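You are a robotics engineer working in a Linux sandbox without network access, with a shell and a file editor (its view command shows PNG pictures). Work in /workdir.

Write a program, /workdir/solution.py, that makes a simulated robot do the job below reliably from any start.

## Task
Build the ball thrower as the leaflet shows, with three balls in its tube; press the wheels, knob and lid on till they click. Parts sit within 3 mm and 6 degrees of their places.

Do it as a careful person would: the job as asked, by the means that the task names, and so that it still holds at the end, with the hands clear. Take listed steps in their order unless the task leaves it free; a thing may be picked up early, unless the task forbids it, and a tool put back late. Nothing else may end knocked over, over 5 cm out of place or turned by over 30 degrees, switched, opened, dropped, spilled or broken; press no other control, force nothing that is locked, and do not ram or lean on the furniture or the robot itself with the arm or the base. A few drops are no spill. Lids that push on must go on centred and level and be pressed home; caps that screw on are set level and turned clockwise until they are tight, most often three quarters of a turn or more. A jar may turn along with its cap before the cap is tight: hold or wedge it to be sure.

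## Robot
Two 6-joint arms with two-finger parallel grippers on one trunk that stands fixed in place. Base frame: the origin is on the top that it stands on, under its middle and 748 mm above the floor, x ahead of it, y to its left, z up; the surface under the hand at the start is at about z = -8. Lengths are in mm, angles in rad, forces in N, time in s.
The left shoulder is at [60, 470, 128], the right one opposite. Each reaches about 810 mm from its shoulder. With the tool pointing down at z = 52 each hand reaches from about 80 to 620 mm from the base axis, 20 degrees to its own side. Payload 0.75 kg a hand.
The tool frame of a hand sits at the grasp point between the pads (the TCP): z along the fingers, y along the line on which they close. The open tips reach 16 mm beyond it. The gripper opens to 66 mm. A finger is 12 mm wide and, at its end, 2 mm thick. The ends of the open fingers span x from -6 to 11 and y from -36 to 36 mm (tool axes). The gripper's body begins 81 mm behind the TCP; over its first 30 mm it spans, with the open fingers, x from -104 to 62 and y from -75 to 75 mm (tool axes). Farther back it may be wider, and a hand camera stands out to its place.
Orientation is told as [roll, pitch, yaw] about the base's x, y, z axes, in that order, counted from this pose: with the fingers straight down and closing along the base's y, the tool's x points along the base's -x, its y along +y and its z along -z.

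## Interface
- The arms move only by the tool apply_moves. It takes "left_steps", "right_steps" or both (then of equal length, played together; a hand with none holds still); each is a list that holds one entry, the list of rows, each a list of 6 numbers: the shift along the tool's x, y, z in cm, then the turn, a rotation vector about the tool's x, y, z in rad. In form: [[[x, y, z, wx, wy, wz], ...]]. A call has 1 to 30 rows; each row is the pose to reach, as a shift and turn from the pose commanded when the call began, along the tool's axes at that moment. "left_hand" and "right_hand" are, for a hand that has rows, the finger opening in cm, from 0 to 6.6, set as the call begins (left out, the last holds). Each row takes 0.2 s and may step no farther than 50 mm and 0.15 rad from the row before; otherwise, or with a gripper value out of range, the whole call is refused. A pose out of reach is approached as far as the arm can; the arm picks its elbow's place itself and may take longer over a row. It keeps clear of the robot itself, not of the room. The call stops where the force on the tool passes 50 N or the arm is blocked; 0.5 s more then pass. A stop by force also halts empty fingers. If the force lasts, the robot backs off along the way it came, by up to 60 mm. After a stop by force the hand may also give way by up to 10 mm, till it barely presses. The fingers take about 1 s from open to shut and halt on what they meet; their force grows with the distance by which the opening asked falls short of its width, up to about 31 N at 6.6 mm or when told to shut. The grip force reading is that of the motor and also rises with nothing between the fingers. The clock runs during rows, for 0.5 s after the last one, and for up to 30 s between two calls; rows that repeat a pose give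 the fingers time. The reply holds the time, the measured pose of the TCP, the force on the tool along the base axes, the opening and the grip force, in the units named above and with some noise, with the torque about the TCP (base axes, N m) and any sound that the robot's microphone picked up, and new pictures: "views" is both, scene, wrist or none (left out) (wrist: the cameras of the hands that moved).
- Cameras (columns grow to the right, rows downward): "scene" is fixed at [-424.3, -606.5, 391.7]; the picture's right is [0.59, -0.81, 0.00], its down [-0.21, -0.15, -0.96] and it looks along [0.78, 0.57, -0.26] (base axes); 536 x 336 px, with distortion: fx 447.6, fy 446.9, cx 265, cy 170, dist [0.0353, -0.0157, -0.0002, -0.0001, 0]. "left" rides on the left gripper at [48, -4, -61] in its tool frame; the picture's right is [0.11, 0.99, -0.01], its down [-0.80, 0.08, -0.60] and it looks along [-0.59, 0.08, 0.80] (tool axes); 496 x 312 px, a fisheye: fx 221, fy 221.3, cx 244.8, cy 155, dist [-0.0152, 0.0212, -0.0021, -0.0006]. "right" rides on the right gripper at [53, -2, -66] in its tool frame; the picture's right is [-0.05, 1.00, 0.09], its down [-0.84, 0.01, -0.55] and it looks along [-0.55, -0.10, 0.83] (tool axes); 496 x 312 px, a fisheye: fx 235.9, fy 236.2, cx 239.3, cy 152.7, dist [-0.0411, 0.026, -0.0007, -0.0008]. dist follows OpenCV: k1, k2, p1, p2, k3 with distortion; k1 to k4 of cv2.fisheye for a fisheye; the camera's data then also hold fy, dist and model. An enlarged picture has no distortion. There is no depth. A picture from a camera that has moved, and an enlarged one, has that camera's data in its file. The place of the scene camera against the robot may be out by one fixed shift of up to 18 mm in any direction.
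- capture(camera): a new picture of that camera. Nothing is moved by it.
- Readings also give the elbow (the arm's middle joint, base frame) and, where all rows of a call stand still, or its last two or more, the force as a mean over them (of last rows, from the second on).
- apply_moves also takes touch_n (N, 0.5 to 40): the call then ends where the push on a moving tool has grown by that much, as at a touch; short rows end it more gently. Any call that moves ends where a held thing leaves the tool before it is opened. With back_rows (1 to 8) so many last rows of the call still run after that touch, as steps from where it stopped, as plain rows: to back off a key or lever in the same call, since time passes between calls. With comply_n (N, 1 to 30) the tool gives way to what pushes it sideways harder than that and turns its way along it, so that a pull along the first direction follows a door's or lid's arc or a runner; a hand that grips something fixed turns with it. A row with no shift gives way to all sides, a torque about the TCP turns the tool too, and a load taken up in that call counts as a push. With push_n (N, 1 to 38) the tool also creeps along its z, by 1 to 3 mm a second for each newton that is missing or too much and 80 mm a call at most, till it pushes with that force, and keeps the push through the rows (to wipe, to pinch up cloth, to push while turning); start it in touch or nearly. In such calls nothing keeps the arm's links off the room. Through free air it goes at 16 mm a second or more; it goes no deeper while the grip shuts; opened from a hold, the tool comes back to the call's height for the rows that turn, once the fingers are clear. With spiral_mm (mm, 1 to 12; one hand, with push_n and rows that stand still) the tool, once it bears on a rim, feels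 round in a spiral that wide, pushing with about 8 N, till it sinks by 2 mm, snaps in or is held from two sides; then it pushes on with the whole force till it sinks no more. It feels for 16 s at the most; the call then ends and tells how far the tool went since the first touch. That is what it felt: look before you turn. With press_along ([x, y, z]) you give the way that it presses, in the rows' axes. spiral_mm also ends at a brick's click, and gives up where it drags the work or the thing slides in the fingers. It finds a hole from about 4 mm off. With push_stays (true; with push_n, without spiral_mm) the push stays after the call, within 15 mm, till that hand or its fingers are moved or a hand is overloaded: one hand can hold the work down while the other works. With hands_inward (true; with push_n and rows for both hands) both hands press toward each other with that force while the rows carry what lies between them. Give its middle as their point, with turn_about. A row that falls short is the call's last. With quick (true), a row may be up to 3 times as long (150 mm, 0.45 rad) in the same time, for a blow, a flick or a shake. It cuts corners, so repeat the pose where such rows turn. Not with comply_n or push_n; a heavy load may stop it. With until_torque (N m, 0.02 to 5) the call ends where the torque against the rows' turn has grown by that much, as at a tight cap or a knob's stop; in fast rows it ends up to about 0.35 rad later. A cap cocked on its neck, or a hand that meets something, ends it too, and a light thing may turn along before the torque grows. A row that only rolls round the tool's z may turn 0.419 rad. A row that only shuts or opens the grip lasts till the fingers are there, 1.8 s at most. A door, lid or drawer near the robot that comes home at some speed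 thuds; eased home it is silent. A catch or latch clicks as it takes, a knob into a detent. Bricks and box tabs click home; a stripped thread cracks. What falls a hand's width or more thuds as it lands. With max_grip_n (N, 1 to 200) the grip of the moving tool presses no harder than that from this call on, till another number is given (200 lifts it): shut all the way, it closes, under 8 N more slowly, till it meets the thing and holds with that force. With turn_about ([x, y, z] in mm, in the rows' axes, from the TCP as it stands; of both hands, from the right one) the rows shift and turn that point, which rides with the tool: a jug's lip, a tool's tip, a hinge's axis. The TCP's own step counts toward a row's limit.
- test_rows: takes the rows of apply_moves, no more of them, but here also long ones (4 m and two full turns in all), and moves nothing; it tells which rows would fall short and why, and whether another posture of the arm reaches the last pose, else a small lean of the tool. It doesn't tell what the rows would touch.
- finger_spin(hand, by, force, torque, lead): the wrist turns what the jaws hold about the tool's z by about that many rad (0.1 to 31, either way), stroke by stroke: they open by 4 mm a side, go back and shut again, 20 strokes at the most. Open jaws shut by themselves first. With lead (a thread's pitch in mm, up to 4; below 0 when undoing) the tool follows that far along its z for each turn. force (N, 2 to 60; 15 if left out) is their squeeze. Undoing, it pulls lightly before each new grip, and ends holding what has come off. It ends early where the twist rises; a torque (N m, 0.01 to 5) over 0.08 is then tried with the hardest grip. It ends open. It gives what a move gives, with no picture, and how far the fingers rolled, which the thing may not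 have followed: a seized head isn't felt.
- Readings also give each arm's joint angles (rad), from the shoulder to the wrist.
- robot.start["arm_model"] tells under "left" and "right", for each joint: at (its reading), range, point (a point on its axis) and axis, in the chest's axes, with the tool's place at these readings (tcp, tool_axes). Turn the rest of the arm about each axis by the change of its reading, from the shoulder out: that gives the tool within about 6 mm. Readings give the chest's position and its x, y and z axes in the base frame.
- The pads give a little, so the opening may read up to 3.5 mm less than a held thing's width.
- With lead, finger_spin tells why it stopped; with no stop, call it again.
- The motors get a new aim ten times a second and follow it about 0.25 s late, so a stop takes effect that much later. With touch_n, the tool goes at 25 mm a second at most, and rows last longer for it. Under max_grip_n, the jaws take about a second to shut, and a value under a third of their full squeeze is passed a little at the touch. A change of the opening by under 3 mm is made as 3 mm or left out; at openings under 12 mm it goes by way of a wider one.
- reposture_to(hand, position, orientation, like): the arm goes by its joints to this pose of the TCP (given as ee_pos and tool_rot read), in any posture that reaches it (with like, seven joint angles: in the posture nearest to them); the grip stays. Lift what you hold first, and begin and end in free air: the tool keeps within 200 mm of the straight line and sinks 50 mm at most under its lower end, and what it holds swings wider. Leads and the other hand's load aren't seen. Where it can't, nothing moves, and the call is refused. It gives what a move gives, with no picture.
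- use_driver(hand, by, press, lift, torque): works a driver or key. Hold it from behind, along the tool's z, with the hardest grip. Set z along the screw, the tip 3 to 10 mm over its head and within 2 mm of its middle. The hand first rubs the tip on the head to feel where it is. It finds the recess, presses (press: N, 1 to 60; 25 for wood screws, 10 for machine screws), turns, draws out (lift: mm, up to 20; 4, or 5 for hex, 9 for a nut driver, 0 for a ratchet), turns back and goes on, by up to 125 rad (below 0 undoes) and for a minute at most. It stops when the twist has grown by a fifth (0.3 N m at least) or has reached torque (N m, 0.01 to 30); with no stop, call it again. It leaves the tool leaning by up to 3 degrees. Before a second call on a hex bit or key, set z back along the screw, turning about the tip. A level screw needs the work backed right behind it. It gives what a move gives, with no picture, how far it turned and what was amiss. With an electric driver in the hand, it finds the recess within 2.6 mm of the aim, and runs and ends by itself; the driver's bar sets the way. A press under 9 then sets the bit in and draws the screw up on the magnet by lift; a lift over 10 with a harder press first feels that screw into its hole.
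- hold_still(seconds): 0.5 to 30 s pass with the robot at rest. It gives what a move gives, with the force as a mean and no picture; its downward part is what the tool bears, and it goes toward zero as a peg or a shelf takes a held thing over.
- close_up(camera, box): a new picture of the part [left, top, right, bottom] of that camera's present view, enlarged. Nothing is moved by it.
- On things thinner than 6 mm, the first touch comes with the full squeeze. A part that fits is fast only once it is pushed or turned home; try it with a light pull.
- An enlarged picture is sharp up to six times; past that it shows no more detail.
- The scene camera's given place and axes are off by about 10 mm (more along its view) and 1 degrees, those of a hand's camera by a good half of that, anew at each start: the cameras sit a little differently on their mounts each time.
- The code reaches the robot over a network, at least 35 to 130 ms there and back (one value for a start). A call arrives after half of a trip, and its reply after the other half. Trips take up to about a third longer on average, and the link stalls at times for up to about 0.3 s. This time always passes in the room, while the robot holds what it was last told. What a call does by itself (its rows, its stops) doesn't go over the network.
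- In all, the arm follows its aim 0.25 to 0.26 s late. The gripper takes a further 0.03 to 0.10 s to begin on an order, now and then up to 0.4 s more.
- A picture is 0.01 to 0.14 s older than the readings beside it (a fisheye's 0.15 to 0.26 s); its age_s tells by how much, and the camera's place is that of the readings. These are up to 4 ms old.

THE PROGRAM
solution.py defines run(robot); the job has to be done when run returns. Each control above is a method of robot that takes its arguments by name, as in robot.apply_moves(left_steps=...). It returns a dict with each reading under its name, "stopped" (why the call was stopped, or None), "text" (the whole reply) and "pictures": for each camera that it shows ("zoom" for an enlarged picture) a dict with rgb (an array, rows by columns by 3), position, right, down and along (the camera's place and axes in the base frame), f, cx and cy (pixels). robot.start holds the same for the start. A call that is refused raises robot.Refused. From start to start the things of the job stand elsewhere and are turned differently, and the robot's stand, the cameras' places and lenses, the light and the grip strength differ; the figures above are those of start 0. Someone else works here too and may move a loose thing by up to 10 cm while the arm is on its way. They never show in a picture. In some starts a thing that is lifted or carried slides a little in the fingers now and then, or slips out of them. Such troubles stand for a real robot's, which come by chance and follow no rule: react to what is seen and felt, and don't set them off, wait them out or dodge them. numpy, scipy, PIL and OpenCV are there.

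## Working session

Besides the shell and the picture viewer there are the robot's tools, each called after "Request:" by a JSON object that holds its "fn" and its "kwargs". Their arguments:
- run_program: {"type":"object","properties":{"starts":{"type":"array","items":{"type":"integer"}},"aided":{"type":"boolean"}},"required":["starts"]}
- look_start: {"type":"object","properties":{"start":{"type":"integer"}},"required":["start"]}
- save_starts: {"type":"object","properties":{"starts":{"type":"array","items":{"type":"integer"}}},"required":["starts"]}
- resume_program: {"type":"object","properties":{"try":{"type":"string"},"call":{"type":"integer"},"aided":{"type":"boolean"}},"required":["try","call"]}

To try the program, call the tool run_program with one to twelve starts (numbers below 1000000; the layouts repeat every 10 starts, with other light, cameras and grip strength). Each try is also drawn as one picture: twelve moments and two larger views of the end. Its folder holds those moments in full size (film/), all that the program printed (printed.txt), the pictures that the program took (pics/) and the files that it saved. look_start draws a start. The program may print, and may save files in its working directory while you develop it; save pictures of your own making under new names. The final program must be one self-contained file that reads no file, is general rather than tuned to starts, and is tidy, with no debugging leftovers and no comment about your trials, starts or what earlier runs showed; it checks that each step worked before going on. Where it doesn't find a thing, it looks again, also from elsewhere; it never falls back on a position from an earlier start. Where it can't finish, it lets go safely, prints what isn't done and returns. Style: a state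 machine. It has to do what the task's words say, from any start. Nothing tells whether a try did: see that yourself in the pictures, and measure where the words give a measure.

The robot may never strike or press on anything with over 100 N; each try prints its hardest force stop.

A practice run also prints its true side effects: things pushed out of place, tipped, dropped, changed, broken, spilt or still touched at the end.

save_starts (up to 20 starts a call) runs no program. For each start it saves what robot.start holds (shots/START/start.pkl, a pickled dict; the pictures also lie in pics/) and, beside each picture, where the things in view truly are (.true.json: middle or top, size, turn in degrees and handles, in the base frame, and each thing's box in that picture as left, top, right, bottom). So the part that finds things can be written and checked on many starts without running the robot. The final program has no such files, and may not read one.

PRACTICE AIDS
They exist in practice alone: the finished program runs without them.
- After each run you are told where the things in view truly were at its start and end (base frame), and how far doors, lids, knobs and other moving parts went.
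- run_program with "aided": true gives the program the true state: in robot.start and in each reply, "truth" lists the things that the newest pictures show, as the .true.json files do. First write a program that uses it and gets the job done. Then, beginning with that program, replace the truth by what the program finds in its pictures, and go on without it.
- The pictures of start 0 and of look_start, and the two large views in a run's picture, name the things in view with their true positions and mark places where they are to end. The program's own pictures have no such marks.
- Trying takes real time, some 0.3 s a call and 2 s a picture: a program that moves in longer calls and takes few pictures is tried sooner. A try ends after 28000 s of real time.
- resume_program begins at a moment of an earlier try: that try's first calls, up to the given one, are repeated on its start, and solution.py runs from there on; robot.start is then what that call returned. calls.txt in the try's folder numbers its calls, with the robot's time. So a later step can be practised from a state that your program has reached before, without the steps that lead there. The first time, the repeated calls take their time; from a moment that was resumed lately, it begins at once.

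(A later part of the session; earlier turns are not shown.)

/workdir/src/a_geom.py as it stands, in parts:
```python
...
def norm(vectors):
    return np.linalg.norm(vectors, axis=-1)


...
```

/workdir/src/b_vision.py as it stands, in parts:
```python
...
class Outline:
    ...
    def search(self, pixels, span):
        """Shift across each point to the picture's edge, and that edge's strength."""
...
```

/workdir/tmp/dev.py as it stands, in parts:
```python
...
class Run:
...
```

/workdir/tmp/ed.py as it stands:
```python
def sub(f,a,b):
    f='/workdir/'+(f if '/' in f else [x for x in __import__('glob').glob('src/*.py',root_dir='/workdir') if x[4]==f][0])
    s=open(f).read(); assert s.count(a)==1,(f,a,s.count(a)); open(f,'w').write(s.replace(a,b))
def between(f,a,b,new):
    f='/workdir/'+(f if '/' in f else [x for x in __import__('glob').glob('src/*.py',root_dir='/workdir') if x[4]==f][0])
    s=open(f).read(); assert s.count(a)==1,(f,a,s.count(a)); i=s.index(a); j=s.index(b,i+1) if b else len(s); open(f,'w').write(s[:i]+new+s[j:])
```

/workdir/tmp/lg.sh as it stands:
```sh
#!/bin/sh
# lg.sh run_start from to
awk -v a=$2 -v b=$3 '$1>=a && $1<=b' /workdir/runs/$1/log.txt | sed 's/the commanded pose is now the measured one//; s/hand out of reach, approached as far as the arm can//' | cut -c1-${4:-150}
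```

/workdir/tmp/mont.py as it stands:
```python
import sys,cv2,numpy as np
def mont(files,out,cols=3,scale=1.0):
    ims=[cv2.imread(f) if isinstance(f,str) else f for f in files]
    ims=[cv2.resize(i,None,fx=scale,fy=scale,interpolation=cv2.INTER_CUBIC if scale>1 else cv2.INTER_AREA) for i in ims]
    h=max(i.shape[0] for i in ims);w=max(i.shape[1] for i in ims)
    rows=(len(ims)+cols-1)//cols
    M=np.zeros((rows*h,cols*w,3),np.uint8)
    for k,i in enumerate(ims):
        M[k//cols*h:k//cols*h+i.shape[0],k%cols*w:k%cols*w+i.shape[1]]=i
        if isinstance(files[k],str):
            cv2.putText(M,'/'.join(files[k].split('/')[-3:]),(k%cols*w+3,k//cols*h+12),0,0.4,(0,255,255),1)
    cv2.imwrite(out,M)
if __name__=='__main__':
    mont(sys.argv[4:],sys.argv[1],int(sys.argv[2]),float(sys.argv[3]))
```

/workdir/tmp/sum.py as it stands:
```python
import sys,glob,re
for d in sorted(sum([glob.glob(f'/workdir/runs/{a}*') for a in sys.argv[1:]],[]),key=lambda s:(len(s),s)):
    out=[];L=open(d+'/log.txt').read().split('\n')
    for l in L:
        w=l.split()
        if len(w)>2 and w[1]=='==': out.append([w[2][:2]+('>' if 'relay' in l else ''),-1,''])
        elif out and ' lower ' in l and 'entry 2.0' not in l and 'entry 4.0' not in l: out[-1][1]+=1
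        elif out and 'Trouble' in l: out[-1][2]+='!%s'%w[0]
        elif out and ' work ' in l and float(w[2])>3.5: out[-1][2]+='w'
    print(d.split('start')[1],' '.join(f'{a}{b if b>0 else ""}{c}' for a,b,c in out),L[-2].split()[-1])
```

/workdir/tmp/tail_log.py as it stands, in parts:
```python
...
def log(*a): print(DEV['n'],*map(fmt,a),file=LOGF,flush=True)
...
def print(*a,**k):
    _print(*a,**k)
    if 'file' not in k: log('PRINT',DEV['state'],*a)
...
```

View /workdir/tmp/m.png

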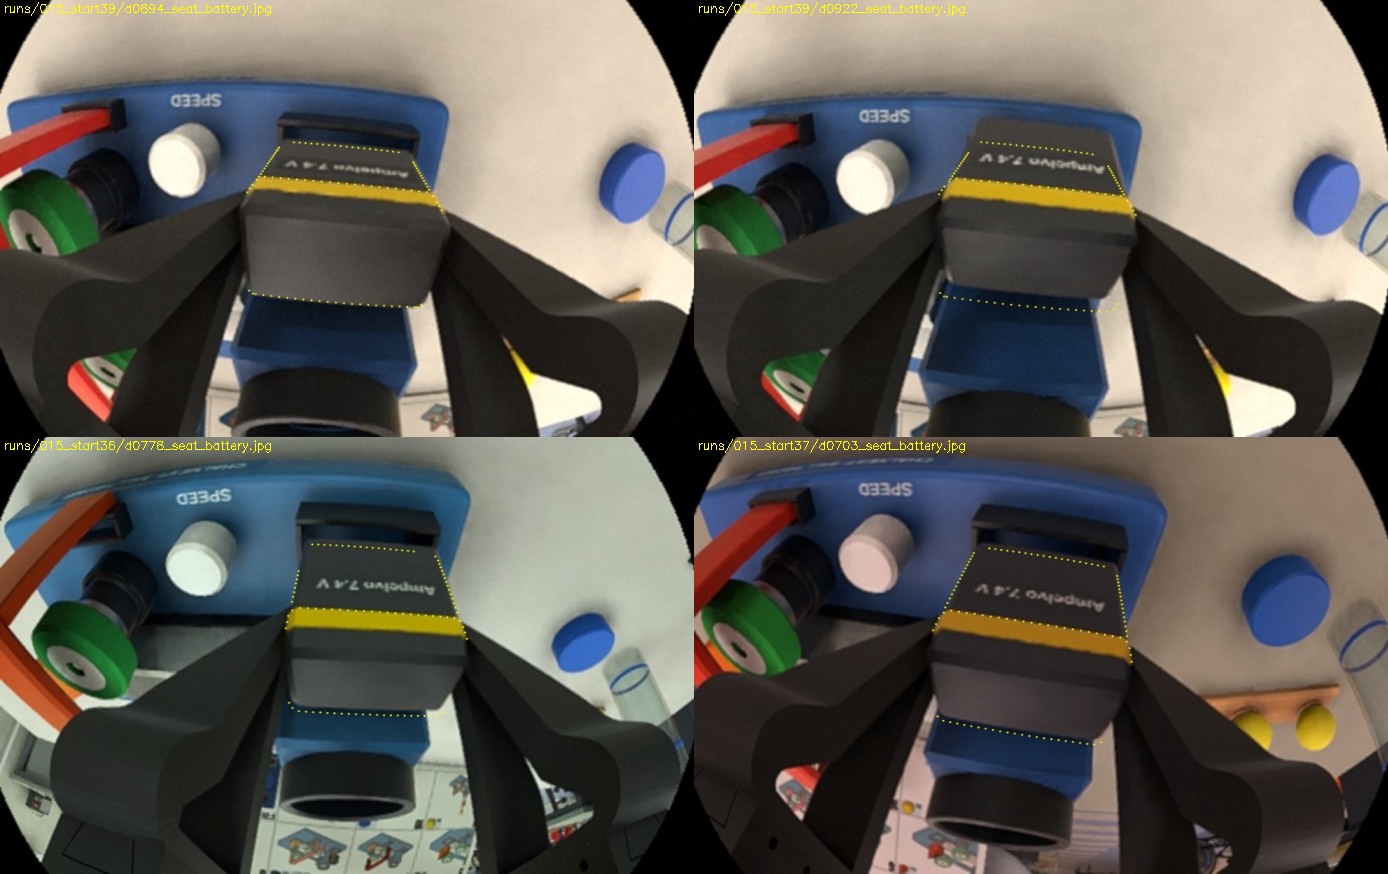

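```bash
cd /workdir
cat > tmp/seated.py <<'E'
import sys,glob,re,numpy as np
np.set_printoptions(precision=1,suppress=True,linewidth=200)
S={}
for d in sorted(sum([glob.glob(f'/workdir/runs/{a}*') for a in sys.argv[1:]],[])):
    for l in open(d+'/log.txt'):
        if 'SEATED' in l: S.setdefault(l.split()[2],[]).append([float(x) for g in re.findall(r'\[(.*?)\]',l) for x in g.split()])
for k,v in S.items(): v=np.array(v);print('%-8s'%k,len(v),'mean',v.mean(0),'sd',v.std(0))
E
python3 tmp/seated.py 013 015; python3 - <<'E'
import glob,re,numpy as np
for d in sorted(glob.glob('/workdir/runs/015*')):
    k=None
    for l in open(d+'/log.txt'):
        if ' == ' in l: k=None
        if ' lower ' in l and k is None: k=0
        if k is not None and ' fit ' in l and 'base' not in l:
            v=[np.array(g.split(),float) for g in re.findall(r'\[(.*?)\]',l)];k+=1
            if (np.linalg.norm(v[0])>1.6 or np.linalg.norm(v[1])>16) and not re.search('tube|battery|ball',l): print(d[-2:],k,l.strip()[:100])
        if 'SEATED' in l or 'Trouble' in l: k=None if 'Trouble' in l else -1000
        if k is not None and k<0 : k=None
E
for s in 38 34 35; do grep -e 'fit tube' -e 'SEATED tube' runs/015_start$s/log.txt | cut -c1-100; done
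```

```text
chute    14 mean [-0.3 -0.2 -0.8  0.1  0.1  0.8 -1.9 -1.4 -1.8] sd [0.5 0.4 0.3 0.7 0.4 0.3 3.8 1.7 2.2]
motor    28 mean [-0.4 -0.  -0.2  0.1  0.1  0.1  0.6 -0.8 -1.5] sd [0.4 0.4 0.7 0.4 0.5 0.7 3.9 6.3 8.8]
wheel    28 mean [-0.3  0.1 -1.1 -0.3  0.5  1.1  3.4 -2.2 -1.1] sd [0.7 0.6 0.3 0.6 0.4 0.4 3.1 2.5 4.3]
ramp     13 mean [ 0.6 -0.   0.5  0.9 -0.1 -0.5 -1.5 -1.  -1.1] sd [1.  0.3 0.7 0.7 0.3 0.7 3.8 2.2 3. ]
guard    13 mean [-0.9 -0.3  0.8  0.1  1.  -0.7 -1.2 -2.  -1.9] sd [1.2 0.6 0.7 0.7 1.1 0.6 3.7 3.7 2.5]
knob     13 mean [-0.6  0.2 -0.6  0.5  0.2  0.5 -3.9 -1.6  0.4] sd [0.5 0.3 0.9 0.5 0.3 1.  2.5 1.8 3.9]
battery  8 mean [-0.3  0.   0.6  0.1  0.  -0.6 -1.6 -0.4  0.3] sd [0.6 0.6 0.3 0.6 0.7 0.3 1.9 4.4 1.6]
tube     8 mean [ 1.9 -0.6 -0.5 -1.  -1.8  0.2 -4.9 -1.9 -2.5] sd [1.5 0.6 1.4 1.3 1.2 1.2 3.3 2.2 3.9]
ball     21 mean [-0.2  0.2  0.2  0.1  0.3 -0.2 -0.  -0.1  0.1] sd [0.5 0.7 0.9 0.6 0.6 0.9 2.3 1.9 2.7]
lid      7 mean [ 0.4  0.2 -1.2 -0.2  0.1  1.2 -7.6 -3.3 -4.1] sd [0.6 0.6 0.3 0.7 0.5 0.3 3.1 3.1 8. ]
30 1 158   fit motor [-.5 -.1 -1.1] [1.1 -16.8 -.0] 0.71 137 agree 0.71 [-3.7 -.7 1.0] 0
30 1 491   fit ramp [-1.5 .2 1.0] [.3 -3.0 -7.5] 0.85 51 agree 0.77 [-3.2 .7 .7] 0
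30 3 609   fit guard [-3.0 -.0 .1] [.4 3.0 -.2] 0.85 75 agree 0.86 [-1.2 2.8 1.0] 0
30 5 679   fit guard [1.8 -.0 -.1] [.1 5.5 .2] 0.85 75 agree 0.86 [3.4 3.5 .6] 1
30 7 742   fit guard [3.5 .0 .0] [.5 9.7 -1.4] 0.89 78 agree 0.86 [3.0 3.3 1.5] 1
30 1 997   fit knob [-1.5 .6 3.9] [.2 3.2 .0] 0.82 27 agree 0.45 [-1.9 -1.0 -.0] 1
31 4 372   fit motor [-.1 .1 1.4] [-1.2 27 .0] 0.66 131 agree 0.71 [-3.2 -2.3 2.2] 3
31 1 923   fit guard [1.1 -.6 -2.1] [-2.0 4.4 27] 0.38 29 agree 0.59 [11.9 4.1 2.4] 14
31 2 929   fit guard [-2.1 .7 1.5] [1.9 -5.8 -23] 0.95 74 agree 0.87 [3.9 2.4 2.2] 0
32 2 420   fit wheel [-.2 -.0 2.6] [1.0 .2 -.0] 0.95 114 agree 0.89 [3.9 -.9 .2] 1
33 1 215   fit motor [-.3 .2 -.3] [-2.3 -16.8 -.0] 0.77 123 agree 0.66 [-.6 -1.3 -1.9] 1
33 1 408   fit ramp [-.3 -.1 -.1] [-3.0 25 8.9] 0.97 114 agree 0.75 [.2 -1.5 -.8] 0
33 1 595   fit knob [-.7 .5 3.0] [.3 -3.0 .0] 0.49 17 agree -0.35 [-2.6 1.2 -1.1] 0
33 2 598   fit knob [1.3 -.3 -3.7] [.5 -4.9 .0] 0.93 40 agree 0.85 [-.4 1.4 -5.0] 1
34 1 152   fit motor [-.5 .0 -1.1] [2.8 -18.3 -.0] 0.79 124 agree 0.64 [-.4 4.5 -.3] 1
34 1 211   fit motor [-1.0 .2 .5] [2.1 -24 -.0] 0.74 148 agree 0.80 [-5.8 3.6 1.2] 0
34 4 231   fit motor [.7 .1 -.5] [-1.6 17.9 .0] 0.72 136 agree 0.64 [-2.4 2.5 .7] 2
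35 1 156   fit motor [-1.3 .4 .8] [.1 -30 -.0] 0.76 127 agree 0.77 [1.5 1.3 3.2] 0
35 1 221   fit motor [-1.1 .3 1.3] [-2.2 -15.8 -.0] 0.73 116 agree 0.66 [1.1 .9 2.7] 0
36 1 156   fit motor [-.8 -.1 -.4] [-3.1 -23 -.0] 0.74 115 agree 0.62 [3.2 2.0 2.5] 0
36 1 213   fit motor [-.6 -.0 -.1] [-4.3 -18.0 -.0] 0.74 117 agree 0.72 [2.1 1.6 .9] 0
36 2 473   fit guard [-3.2 -.0 1.8] [-.3 2.7 .6] 0.93 78 agree 0.87 [2.2 -1.0 -2.0] 2
36 4 521   fit guard [-.1 -.2 -.0] [-.4 28 -4.7] 0.89 79 agree 0.88 [5.5 -1.3 -4.7] 1
36 5 566   fit guard [.4 -.1 -.3] [.2 26 1.0] 0.92 80 agree 0.88 [7.7 -1.5 -5.4] 1
36 6 609   fit guard [-1.5 -.0 .8] [-.6 13.4 -.8] 0.80 70 agree 0.88 [8.2 -1.1 -6.8] 1
36 1 705   fit knob [-.2 .5 2.5] [-.8 5.2 .0] 0.61 25 agree -0.01 [2.9 -2.1 -.8] 0
36 2 708   fit knob [.2 -.4 -2.1] [.1 -2.2 .0] 0.89 39 agree 0.84 [1.1 -3.9 -1.9] 0
37 1 232   fit motor [-.2 -.0 -1.0] [1.6 -18.5 -.0] 0.66 125 agree 0.68 [3.1 -5.8 .1] 1
37 2 295   fit motor [-.7 .0 -.9] [2.0 -21 .0] 0.70 105 agree 0.77 [-4.2 -2.6 -1.8] 0
38 2 177   fit chute [.5 .3 -.3] [-1.8 2.5 42] 0.45 82 agree 0.56 [5.8 -1.3 -6.9] 32
38 3 180   fit chute [-1.1 -.2 -2.6] [-.4 -1.9 .8] 0.46 87 agree 0.54 [5.3 -2.0 -7.4] 30
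38 4 226   fit chute [3.3 .3 1.5] [.8 50 .7] 1.00 184 agree 0.85 [3.7 -.2 3.6] 4
38 2 596   fit guard [.7 .0 4.8] [.0 6.8 7.5] 0.98 80 agree 0.85 [2.1 -1.7 5.2] 1
38 3 655   fit knob [.0 -.1 2.3] [.0 1.2 .0] 0.96 46 agree 0.82 [-.1 -.5 2.5] 0
39 2 101   fit chute [.1 -.0 3.4] [.9 12.1 -.6] 0.99 203 agree 0.89 [-.6 -2.2 5.3] 2
39 1 154   fit motor [-.4 -.1 -2.2] [-2.6 -16.6 .0] 0.70 129 agree 0.71 [.2 -1.7 -.6] 0
39 2 158   fit motor [.2 .0 2.2] [-.7 -5.3 .0] 0.73 129 agree 0.67 [2.9 -1.1 3.4] 1
39 1 712   fit ramp [.4 .6 -1.5] [-.8 -3.2 -.9] 0.96 114 agree 0.80 [-.2 3.6 -1.4] 0
39 2 766   fit guard [1.0 -.3 -1.1] [.0 -16.9 7.3] 0.65 53 agree 0.84 [4.5 -1.8 -.3] 2
39 3 769   fit guard [-1.1 .2 1.1] [.2 17.5 -4.9] 0.61 46 agree 0.85 [2.9 -1.0 1.4] 1
748   fit tube [.8 .4 -.1] [.8 4.3 -.2] 0.66 75 agree 0.40
751   fit tube [.3 .1 1.0] [-1.4 1.5 .2] 0.75 91 agree 0.48
771   fit tube [-1.0 .2 .5] [2.2 -4.7 -.0] 0.87 117 agree 0.57 [-1.0 1.3 .9] 0
774   fit tube [5.1 -.3 -2.7] [-2.8 35 .0] 0.75 50 agree 0.43 [.5 -.8 .1] 1
777   fit tube [-.0 -.1 -.0] [-.0 -1.2 .0] 0.80 48 agree 0.45 [-2.8 .0 2.7] 2
812   fit tube [.5 .0 .0] [.4 5.3 -.0] 0.80 51 agree 0.43 [-1.7 .3 2.0] 2
850   fit tube [.7 .1 .1] [.7 7.8 -.0] 0.75 49 agree 0.43 [-1.9 .3 2.8] 2
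890   fit tube [1.0 .1 -.2] [-.4 9.1 .0] 0.79 53 agree 0.44 [-1.6 -.3 2.2] 2
929   fit tube [.7 -.1 -.3] [-.2 4.8 .0] 0.78 54 agree 0.43 [-1.7 .3 2.5] 2
967   fit tube [.7 .2 -.1] [-1.8 5.9 .0] 0.85 53 agree 0.43 [-2.4 .9 2.4] 2
1000  SEATED tube tool [4.1 -.5 -2.1] base [-2.8 -3.5 1.3] [-9.1 -.1 1.0]
1006   fit tube [.3 -.2 1.2] [-2.4 -.4 .3] 0.68 36 agree 0.36
935   fit tube [2.4 .6 -1.0] [.1 3.7 -.0] 0.72 62 agree 0.40
938   fit tube [-.1 -.6 .7] [2.2 2.0 -.2] 0.76 79 agree 0.50
958   fit tube [-.5 .1 .5] [-.8 -3.4 .0] 0.82 87 agree 0.63 [1.5 .7 -1.9] 1
961   fit tube [4.7 -.6 -.9] [-4.3 20 .0] 0.66 33 agree 0.42 [1.6 1.7 -.0] 1
964   fit tube [.6 .5 .3] [-.6 10.9 .0] 0.73 33 agree 0.41 [-2.1 2.4 1.3] 1
1003   fit tube [.9 .0 -.6] [-3.3 4.4 .0] 0.73 35 agree 0.42 [-1.3 2.3 1.0] 1
1039   fit tube [.3 .1 .2] [.1 5.7 -.0] 0.80 37 agree 0.40 [-2.4 2.2 1.5] 1
1073   fit tube [.9 .6 .4] [-1.1 11.7 .0] 0.75 36 agree 0.41 [-2.3 2.0 1.1] 1
1112   fit tube [1.3 -.4 -.9] [.3 8.6 -.0] 0.78 36 agree 0.40 [-2.0 1.8 .3] 1
1146   fit tube [1.8 -.5 -1.3] [.8 10.4 -.0] 0.75 38 agree 0.40 [-1.7 1.5 1.3] 1
1177   fit tube [2.1 .4 -.4] [-1.9 13.0 .0] 0.78 25 agree 0.41 [-1.8 3.3 1.9] 1
1189  SEATED tube tool [2.9 .2 -3.0] base [-2.6 -2.3 2.4] [-1.5 -7.1 -11.6]
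1195   fit tube [.6 .1 1.8] [1.7 -2.5 -.2] 0.76 32 agree 0.31
801   fit tube [1.1 .7 -1.1] [-2.0 1.9 .2] 0.48 39 agree 0.26
804   fit tube [-.1 -.3 .4] [-.6 -.1 .1] 0.62 64 agree 0.40
823   fit tube [.4 -.2 .1] [1.6 3.1 -.0] 0.72 70 agree 0.50 [-1.0 .4 -.0] 1
826   fit tube [.4 -.1 -.2] [2.3 3.5 -.0] 0.75 43 agree 0.37 [-.1 -1.4 -.1] 1
829   fit tube [3.6 -.6 -1.9] [-1.9 27 .0] 0.66 38 agree 0.36 [-.5 -1.5 -.0] 0
865   fit tube [1.3 .0 -.8] [-.2 12.5 .0] 0.70 44 agree 0.36 [-1.9 -.7 1.2] 1
903   fit tube [1.8 .1 -.2] [-2.1 15.3 .0] 0.70 45 agree 0.33 [-2.4 -1.1 1.4] 1
933  SEATED tube tool [.2 -1.5 -.4] base [.9 -1.3 .4] [-9.4 -2.5 .1]
939   fit tube [.2 -.2 1.3] [-2.1 3.9 .2] 0.60 29 agree 0.25
```

```bash
cd /workdir && python3 tmp/mont.py tmp/m.png 2 0.7 runs/015_start30/d0609*.jpg runs/015_start30/d0742*.jpg runs/015_start36/d0521*.jpg runs/015_start38/d0180*.jpg; tmp/lg.sh 015_start30 575 680 110; tmp/lg.sh 015_start36 440 525 110
```

```text
581   fit guard [-1.2 -.3 -.1] [.0 2.5 -3.6] 1.00 66 agree 0.86
584   fit guard [-.2 -.3 -.2] [.1 3.4 -.3] 1.00 72 agree 0.86
598   lower [1.5 .1 .9 1.9] entry 17.2 F 1.4
602   fit guard [-1.0 -.0 -.0] [.2 5.2 3.3] 0.98 85 agree 0.84 [6.0 2.1 1.6] 1
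606   fit guard [.1 -.0 -.2] [.1 .9 -.0] 0.87 76 agree 0.85 [-.6 3.2 1.3] 1
606   fit base [-1.6 -.2 -.7] [-2.9 -4.9 .4] 0.83 137 
609   fit guard [-3.0 -.0 .1] [.4 3.0 -.2] 0.85 75 agree 0.86 [-1.2 2.8 1.0] 0
609   fit base [.3 .4 -.4] [2.1 -.9 2.9] 0.78 124 
621   lower [.9 1.8 10.7 .1] entry 11.2 F 7.0
624   lower [.3 1.4 22 -.7] entry 11.2 F -.3
627   lower [1.5 1.6 22 -2.7] entry 11.2 F 1.1
630   lower [.6 .0 18.4 -2.5] entry 11.2 F -.2
633   lower [-.1 .2 19.3 2.2] entry 11.2 F .0
637   lower [-.8 -.2 14.9 5.3] entry 11.2 F .2
641   fit guard [-.2 -.0 .1] [.1 13.1 .2] 0.83 74 agree 0.85 [2.2 3.2 .7] 1
641   fit base [.1 -.7 -.5] [-.5 .6 -2.2] 0.75 119 
652   lower [1.0 1.6 11.5 3.0] entry 11.2 F .8
658   lower [1.6 1.0 10.3 -1.2] entry 11.2 F 7.7
661   lower [.1 -1.2 17.0 -6.1] entry 11.2 F .7
666   lower [.4 .3 10.4 -2.2] entry 11.2 F 11.7
672   lower [.7 .1 10.4 .6] entry 11.2 F 8.9
675   lower [-.1 -.9 17.1 1.5] entry 11.2 F -.3
679   fit guard [1.8 -.0 -.1] [.1 5.5 .2] 0.85 75 agree 0.86 [3.4 3.5 .6] 1
679   fit base [.0 .1 -.6] [-3.5 -2.6 .7] 0.83 125 
444   fit base [.6 -.4 -.6] [-5.1 -2.6 1.2] 0.85 254  [1.9 1.7 -.5] 1
444   fit ramp [.6 .3 .5] [2.0 -5.6 .7] 0.98 59 agree 0.82
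444 == guard right  lean 0.48 t 644
448   fit guard [1.4 -1.2 1.7] [1.6 2.0 3.2] 1.00 55 agree 0.92
451   fit guard [-.6 .2 .3] [.5 2.9 1.0] 1.00 74 agree 0.89
465   lower [1.1 .8 1.6 4.1] entry 15.8 F .9
469   fit guard [1.1 .2 -.7] [.5 -.3 8.9] 0.92 78 agree 0.81 [-1.2 1.8 -3.8] 1
473   fit guard [-3.2 -.0 1.8] [-.3 2.7 .6] 0.93 78 agree 0.87 [2.2 -1.0 -2.0] 2
473   fit base [.4 -1.4 -1.0] [5.7 8.8 1.6] 0.94 104 
476   fit guard [.4 -.1 .3] [.3 9.7 4.0] 0.92 79 agree 0.87 [5.0 -1.4 -3.8] 1
476   fit base [-.0 .4 -.4] [1.9 9.4 -3.7] 0.93 137 
488   lower [1.7 2.0 8.7 5.4] entry 10.0 F 8.3
494   lower [.7 2.5 8.6 .5] entry 10.0 F 12.8
499   lower [-1.9 -1.8 8.7 -2.9] entry 10.0 F 6.7
505   lower [.6 1.9 8.7 -1.0] entry 10.0 F 11.2
511   lower [-.9 -.2 8.6 -1.4] entry 10.0 F 7.3
517   lower [.4 .7 8.6 1.9] entry 10.0 F 9.2
521   fit guard [-.1 -.2 -.0] [-.4 28 -4.7] 0.89 79 agree 0.88 [5.5 -1.3 -4.7] 1
521   fit base [-.3 -.2 -.5] [4.3 10.0 -1.2] 0.92 134 
```

View /workdir/tmp/m.png

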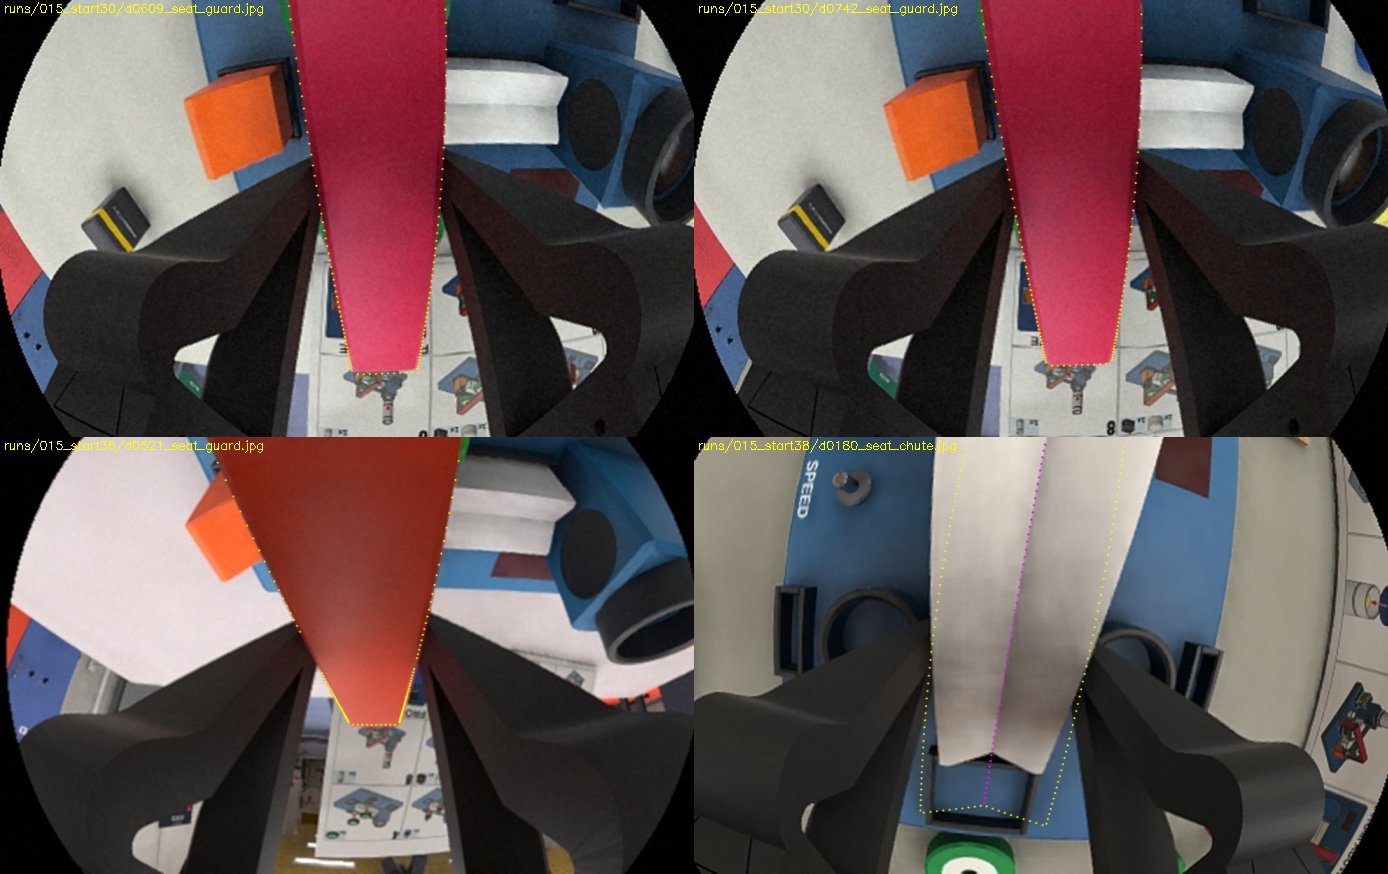

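```bash
cd /workdir/tmp && cat > track.py <<'E'
from dev import *
R=Run(sys.argv[1]);last=None
for d in R.S:
    cur=[(np.array(t['centre']),t['tilt']) for t in d['truth'] or [] if sys.argv[2] in t['name']]
    if cur and int(sys.argv[3])<=d['n']<=int(sys.argv[4]) and (last is None or any(all(norm(c-l)>1.8 or abs(t-u)>1 for l,u in last) for c,t in cur)): print(d['n'],d['state'],d['done'],*[f'{c} {t}' for c,t in cur]);last=cur
E
python3 track.py 015_start36 guard 440 2000; python3 track.py 015_start36 'wheel motor' 240 2000; ./lg.sh 015_start36 600 680 110; ./lg.sh 015_start39 205 222;./lg.sh 015_start39 405 416; ./lg.sh 015_start31 90 100; ./lg.sh 015_start31 235 252;./lg.sh 015_start31 715 735; ./lg.sh 015_start31 815 830
```

```text
444 check 5 [ 493. -188.   39.] 0
469 grasp 6 [ 493. -188.   66.] 1
473 seat 6 [262. -15. 115.] 2
476 seat 6 [254. -17.  91.] 1
521 seat 6 [252. -19.  91.] 1
566 seat 6 [250. -19.  91.] 1
649 seat 6 [247. -19.  86.] 1
678 check 6 [248. -18.  68.] 0
932 seat 8 [247. -16.  68.] 0
240 check 2 [214. -16.  55.] 0 [304. -15.  55.] 0
566 seat 6 [214. -16.  55.] 0 [303. -16.  56.] 2
649 seat 6 [214. -16.  55.] 0 [302. -16.  57.] 6
964 set_down 8 [214. -15.  55.] 0 [302. -14.  57.] 6
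600   lower [1.0 -1.3 8.5 -.1] entry 10.0 F 6.3
605   lower [.4 -1.2 8.2 -5.0] entry 10.0 F 6.9
609   fit guard [-1.5 -.0 .8] [-.6 13.4 -.8] 0.80 70 agree 0.88 [8.2 -1.1 -6.8] 1
609   fit base [-.0 -.0 -.5] [2.6 10.1 -2.1] 0.97 125 
620   lower [1.7 1.1 10.0 .7] entry 10.0 F 4.5
625   lower [2.1 .4 9.4 1.6] entry 10.0 F 5.8
630   lower [1.0 -.0 9.9 -2.8] entry 10.0 F 5.2
635   lower [.9 .7 9.5 1.2] entry 10.0 F 6.4
640   lower [.8 .2 9.0 -.8] entry 10.0 F 6.2
645   lower [.7 -.1 9.1 -6.9] entry 10.0 F 5.6
649   fit guard [.2 -.0 -.3] [.7 8.5 2.2] 0.79 67 agree 0.88 [10.5 -1.7 -8.0] 1
649   fit base [-.3 .1 -.2] [3.4 9.8 -1.1] 0.97 124 
660   lower [2.6 .9 8.8 3.5] entry 10.0 F 6.9
665   lower [1.8 .8 8.8 3.9] entry 10.0 F 8.8
672   lower [.7 -1.6 -1.4 -8.5] entry 10.0 F 3.2
672  SEATED guard tool [1.0 -1.2 1.0] base [1.2 -.3 -1.4] [.3 3.1 -7.9]
678   fit base [-.2 -.2 -.2] [4.5 9.6 -2.6] 0.92 138  [9.4 -1.8 -7.6] 0
678   fit guard [.4 -.9 .8] [-10.4 -.7 6.3] 0.81 54 agree 0.83
678 == knob left  lean 0.00 t 960
215   lower [.2 -.3 .9 -1.4] entry 36 F 1.3
217   TEXT grasp ['stopped in row 4 (right hand): the held thing left the tool; ']
217 PRINT grasp Trouble: the right arm stopped: stopped in row 4 (right hand): the held thing left the tool; 
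218 == motor right  lean 0.12 t 412
219   MOVED wheel motor [98 -162 76] tilt 0 from [99 -160 25]
220   MOVED wheel motor [292 -468 202] tilt 7 from [98 -162 76]
221   TEXT survey ['heard: thud']
221   MOVED wheel motor [287 -422 25] tilt 0 from [292 -468 202]
408   lower [.4 .7 -.6 1.3] entry 36 F .7
412   fit motor [-.0 .6 -1.2] [1.1 -9.3 .0] 0.80 138 agree 0.61 [5.0 -2.8 .3] 0
413   TEXT seat ['heard: thud', 'stopped in row 15 (right hand): the held thing left the tool; ']
413 PRINT seat Trouble: the right arm stopped: stopped in row 15 (right hand): the held thing left the tool; 
414   MOVED wheel motor [317 -315 25] tilt 0 from [296 -417 25]
414 == motor right  lean 0.12 t 704
94   lower [.5 -1.2 .4 2.4] entry 24 F 1.9
96   TEXT grasp ['stopped in row 4 (left hand): the held thing left the tool; ']
96 PRINT grasp Trouble: the left arm stopped: stopped in row 4 (left hand): the held thing left the tool; 
97 == chute left  lean 0.12 t 252
235   fit motor [-.0 .1 .3] [-.7 -4.7 .2] 0.76 119 agree 0.69
248   lower [.2 -1.5 28 -1.7] entry 38 F 1.7
250   lower [.3 -2.2 26 -2.1] entry 22 F 1.7
250 PRINT grasp Trouble: the fingers did not get round the motor
251 == motor left  lean 0.24 t 466
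716   fit guard [-.2 -.0 1.4] [.7 .9 3.7] 1.00 62 agree 0.87
719   fit guard [-.0 .4 -.2] [-.0 1.4 -.1] 0.99 71 agree 0.86
731   lower [.6 .6 11.7 -.5] entry 16.6 F 1.4
732   lower [.6 .6 11.7 -.5] entry 5.7 F -.1
732 PRINT grasp Trouble: the fingers did not get round the guard
733 == guard right  lean 0.24 t 1080
821   lower [.1 -.2 3.5 .2] entry 16.1 F .6
825   fit guard [-.5 -.1 -.1] [-.3 -.8 6.4] 0.99 74 agree 0.82 [1.8 3.5 -1.1] 0
826   TEXT seat ['stopped in row 5 (right hand): the held thing left the tool; ']
826 PRINT seat Trouble: the right arm stopped: stopped in row 5 (right hand): the held thing left the tool; 
827   MOVED red wheel guard [543 -203 42] tilt 0 from [543 -209 42]
827 == guard right  lean 0.24 t 1215
```

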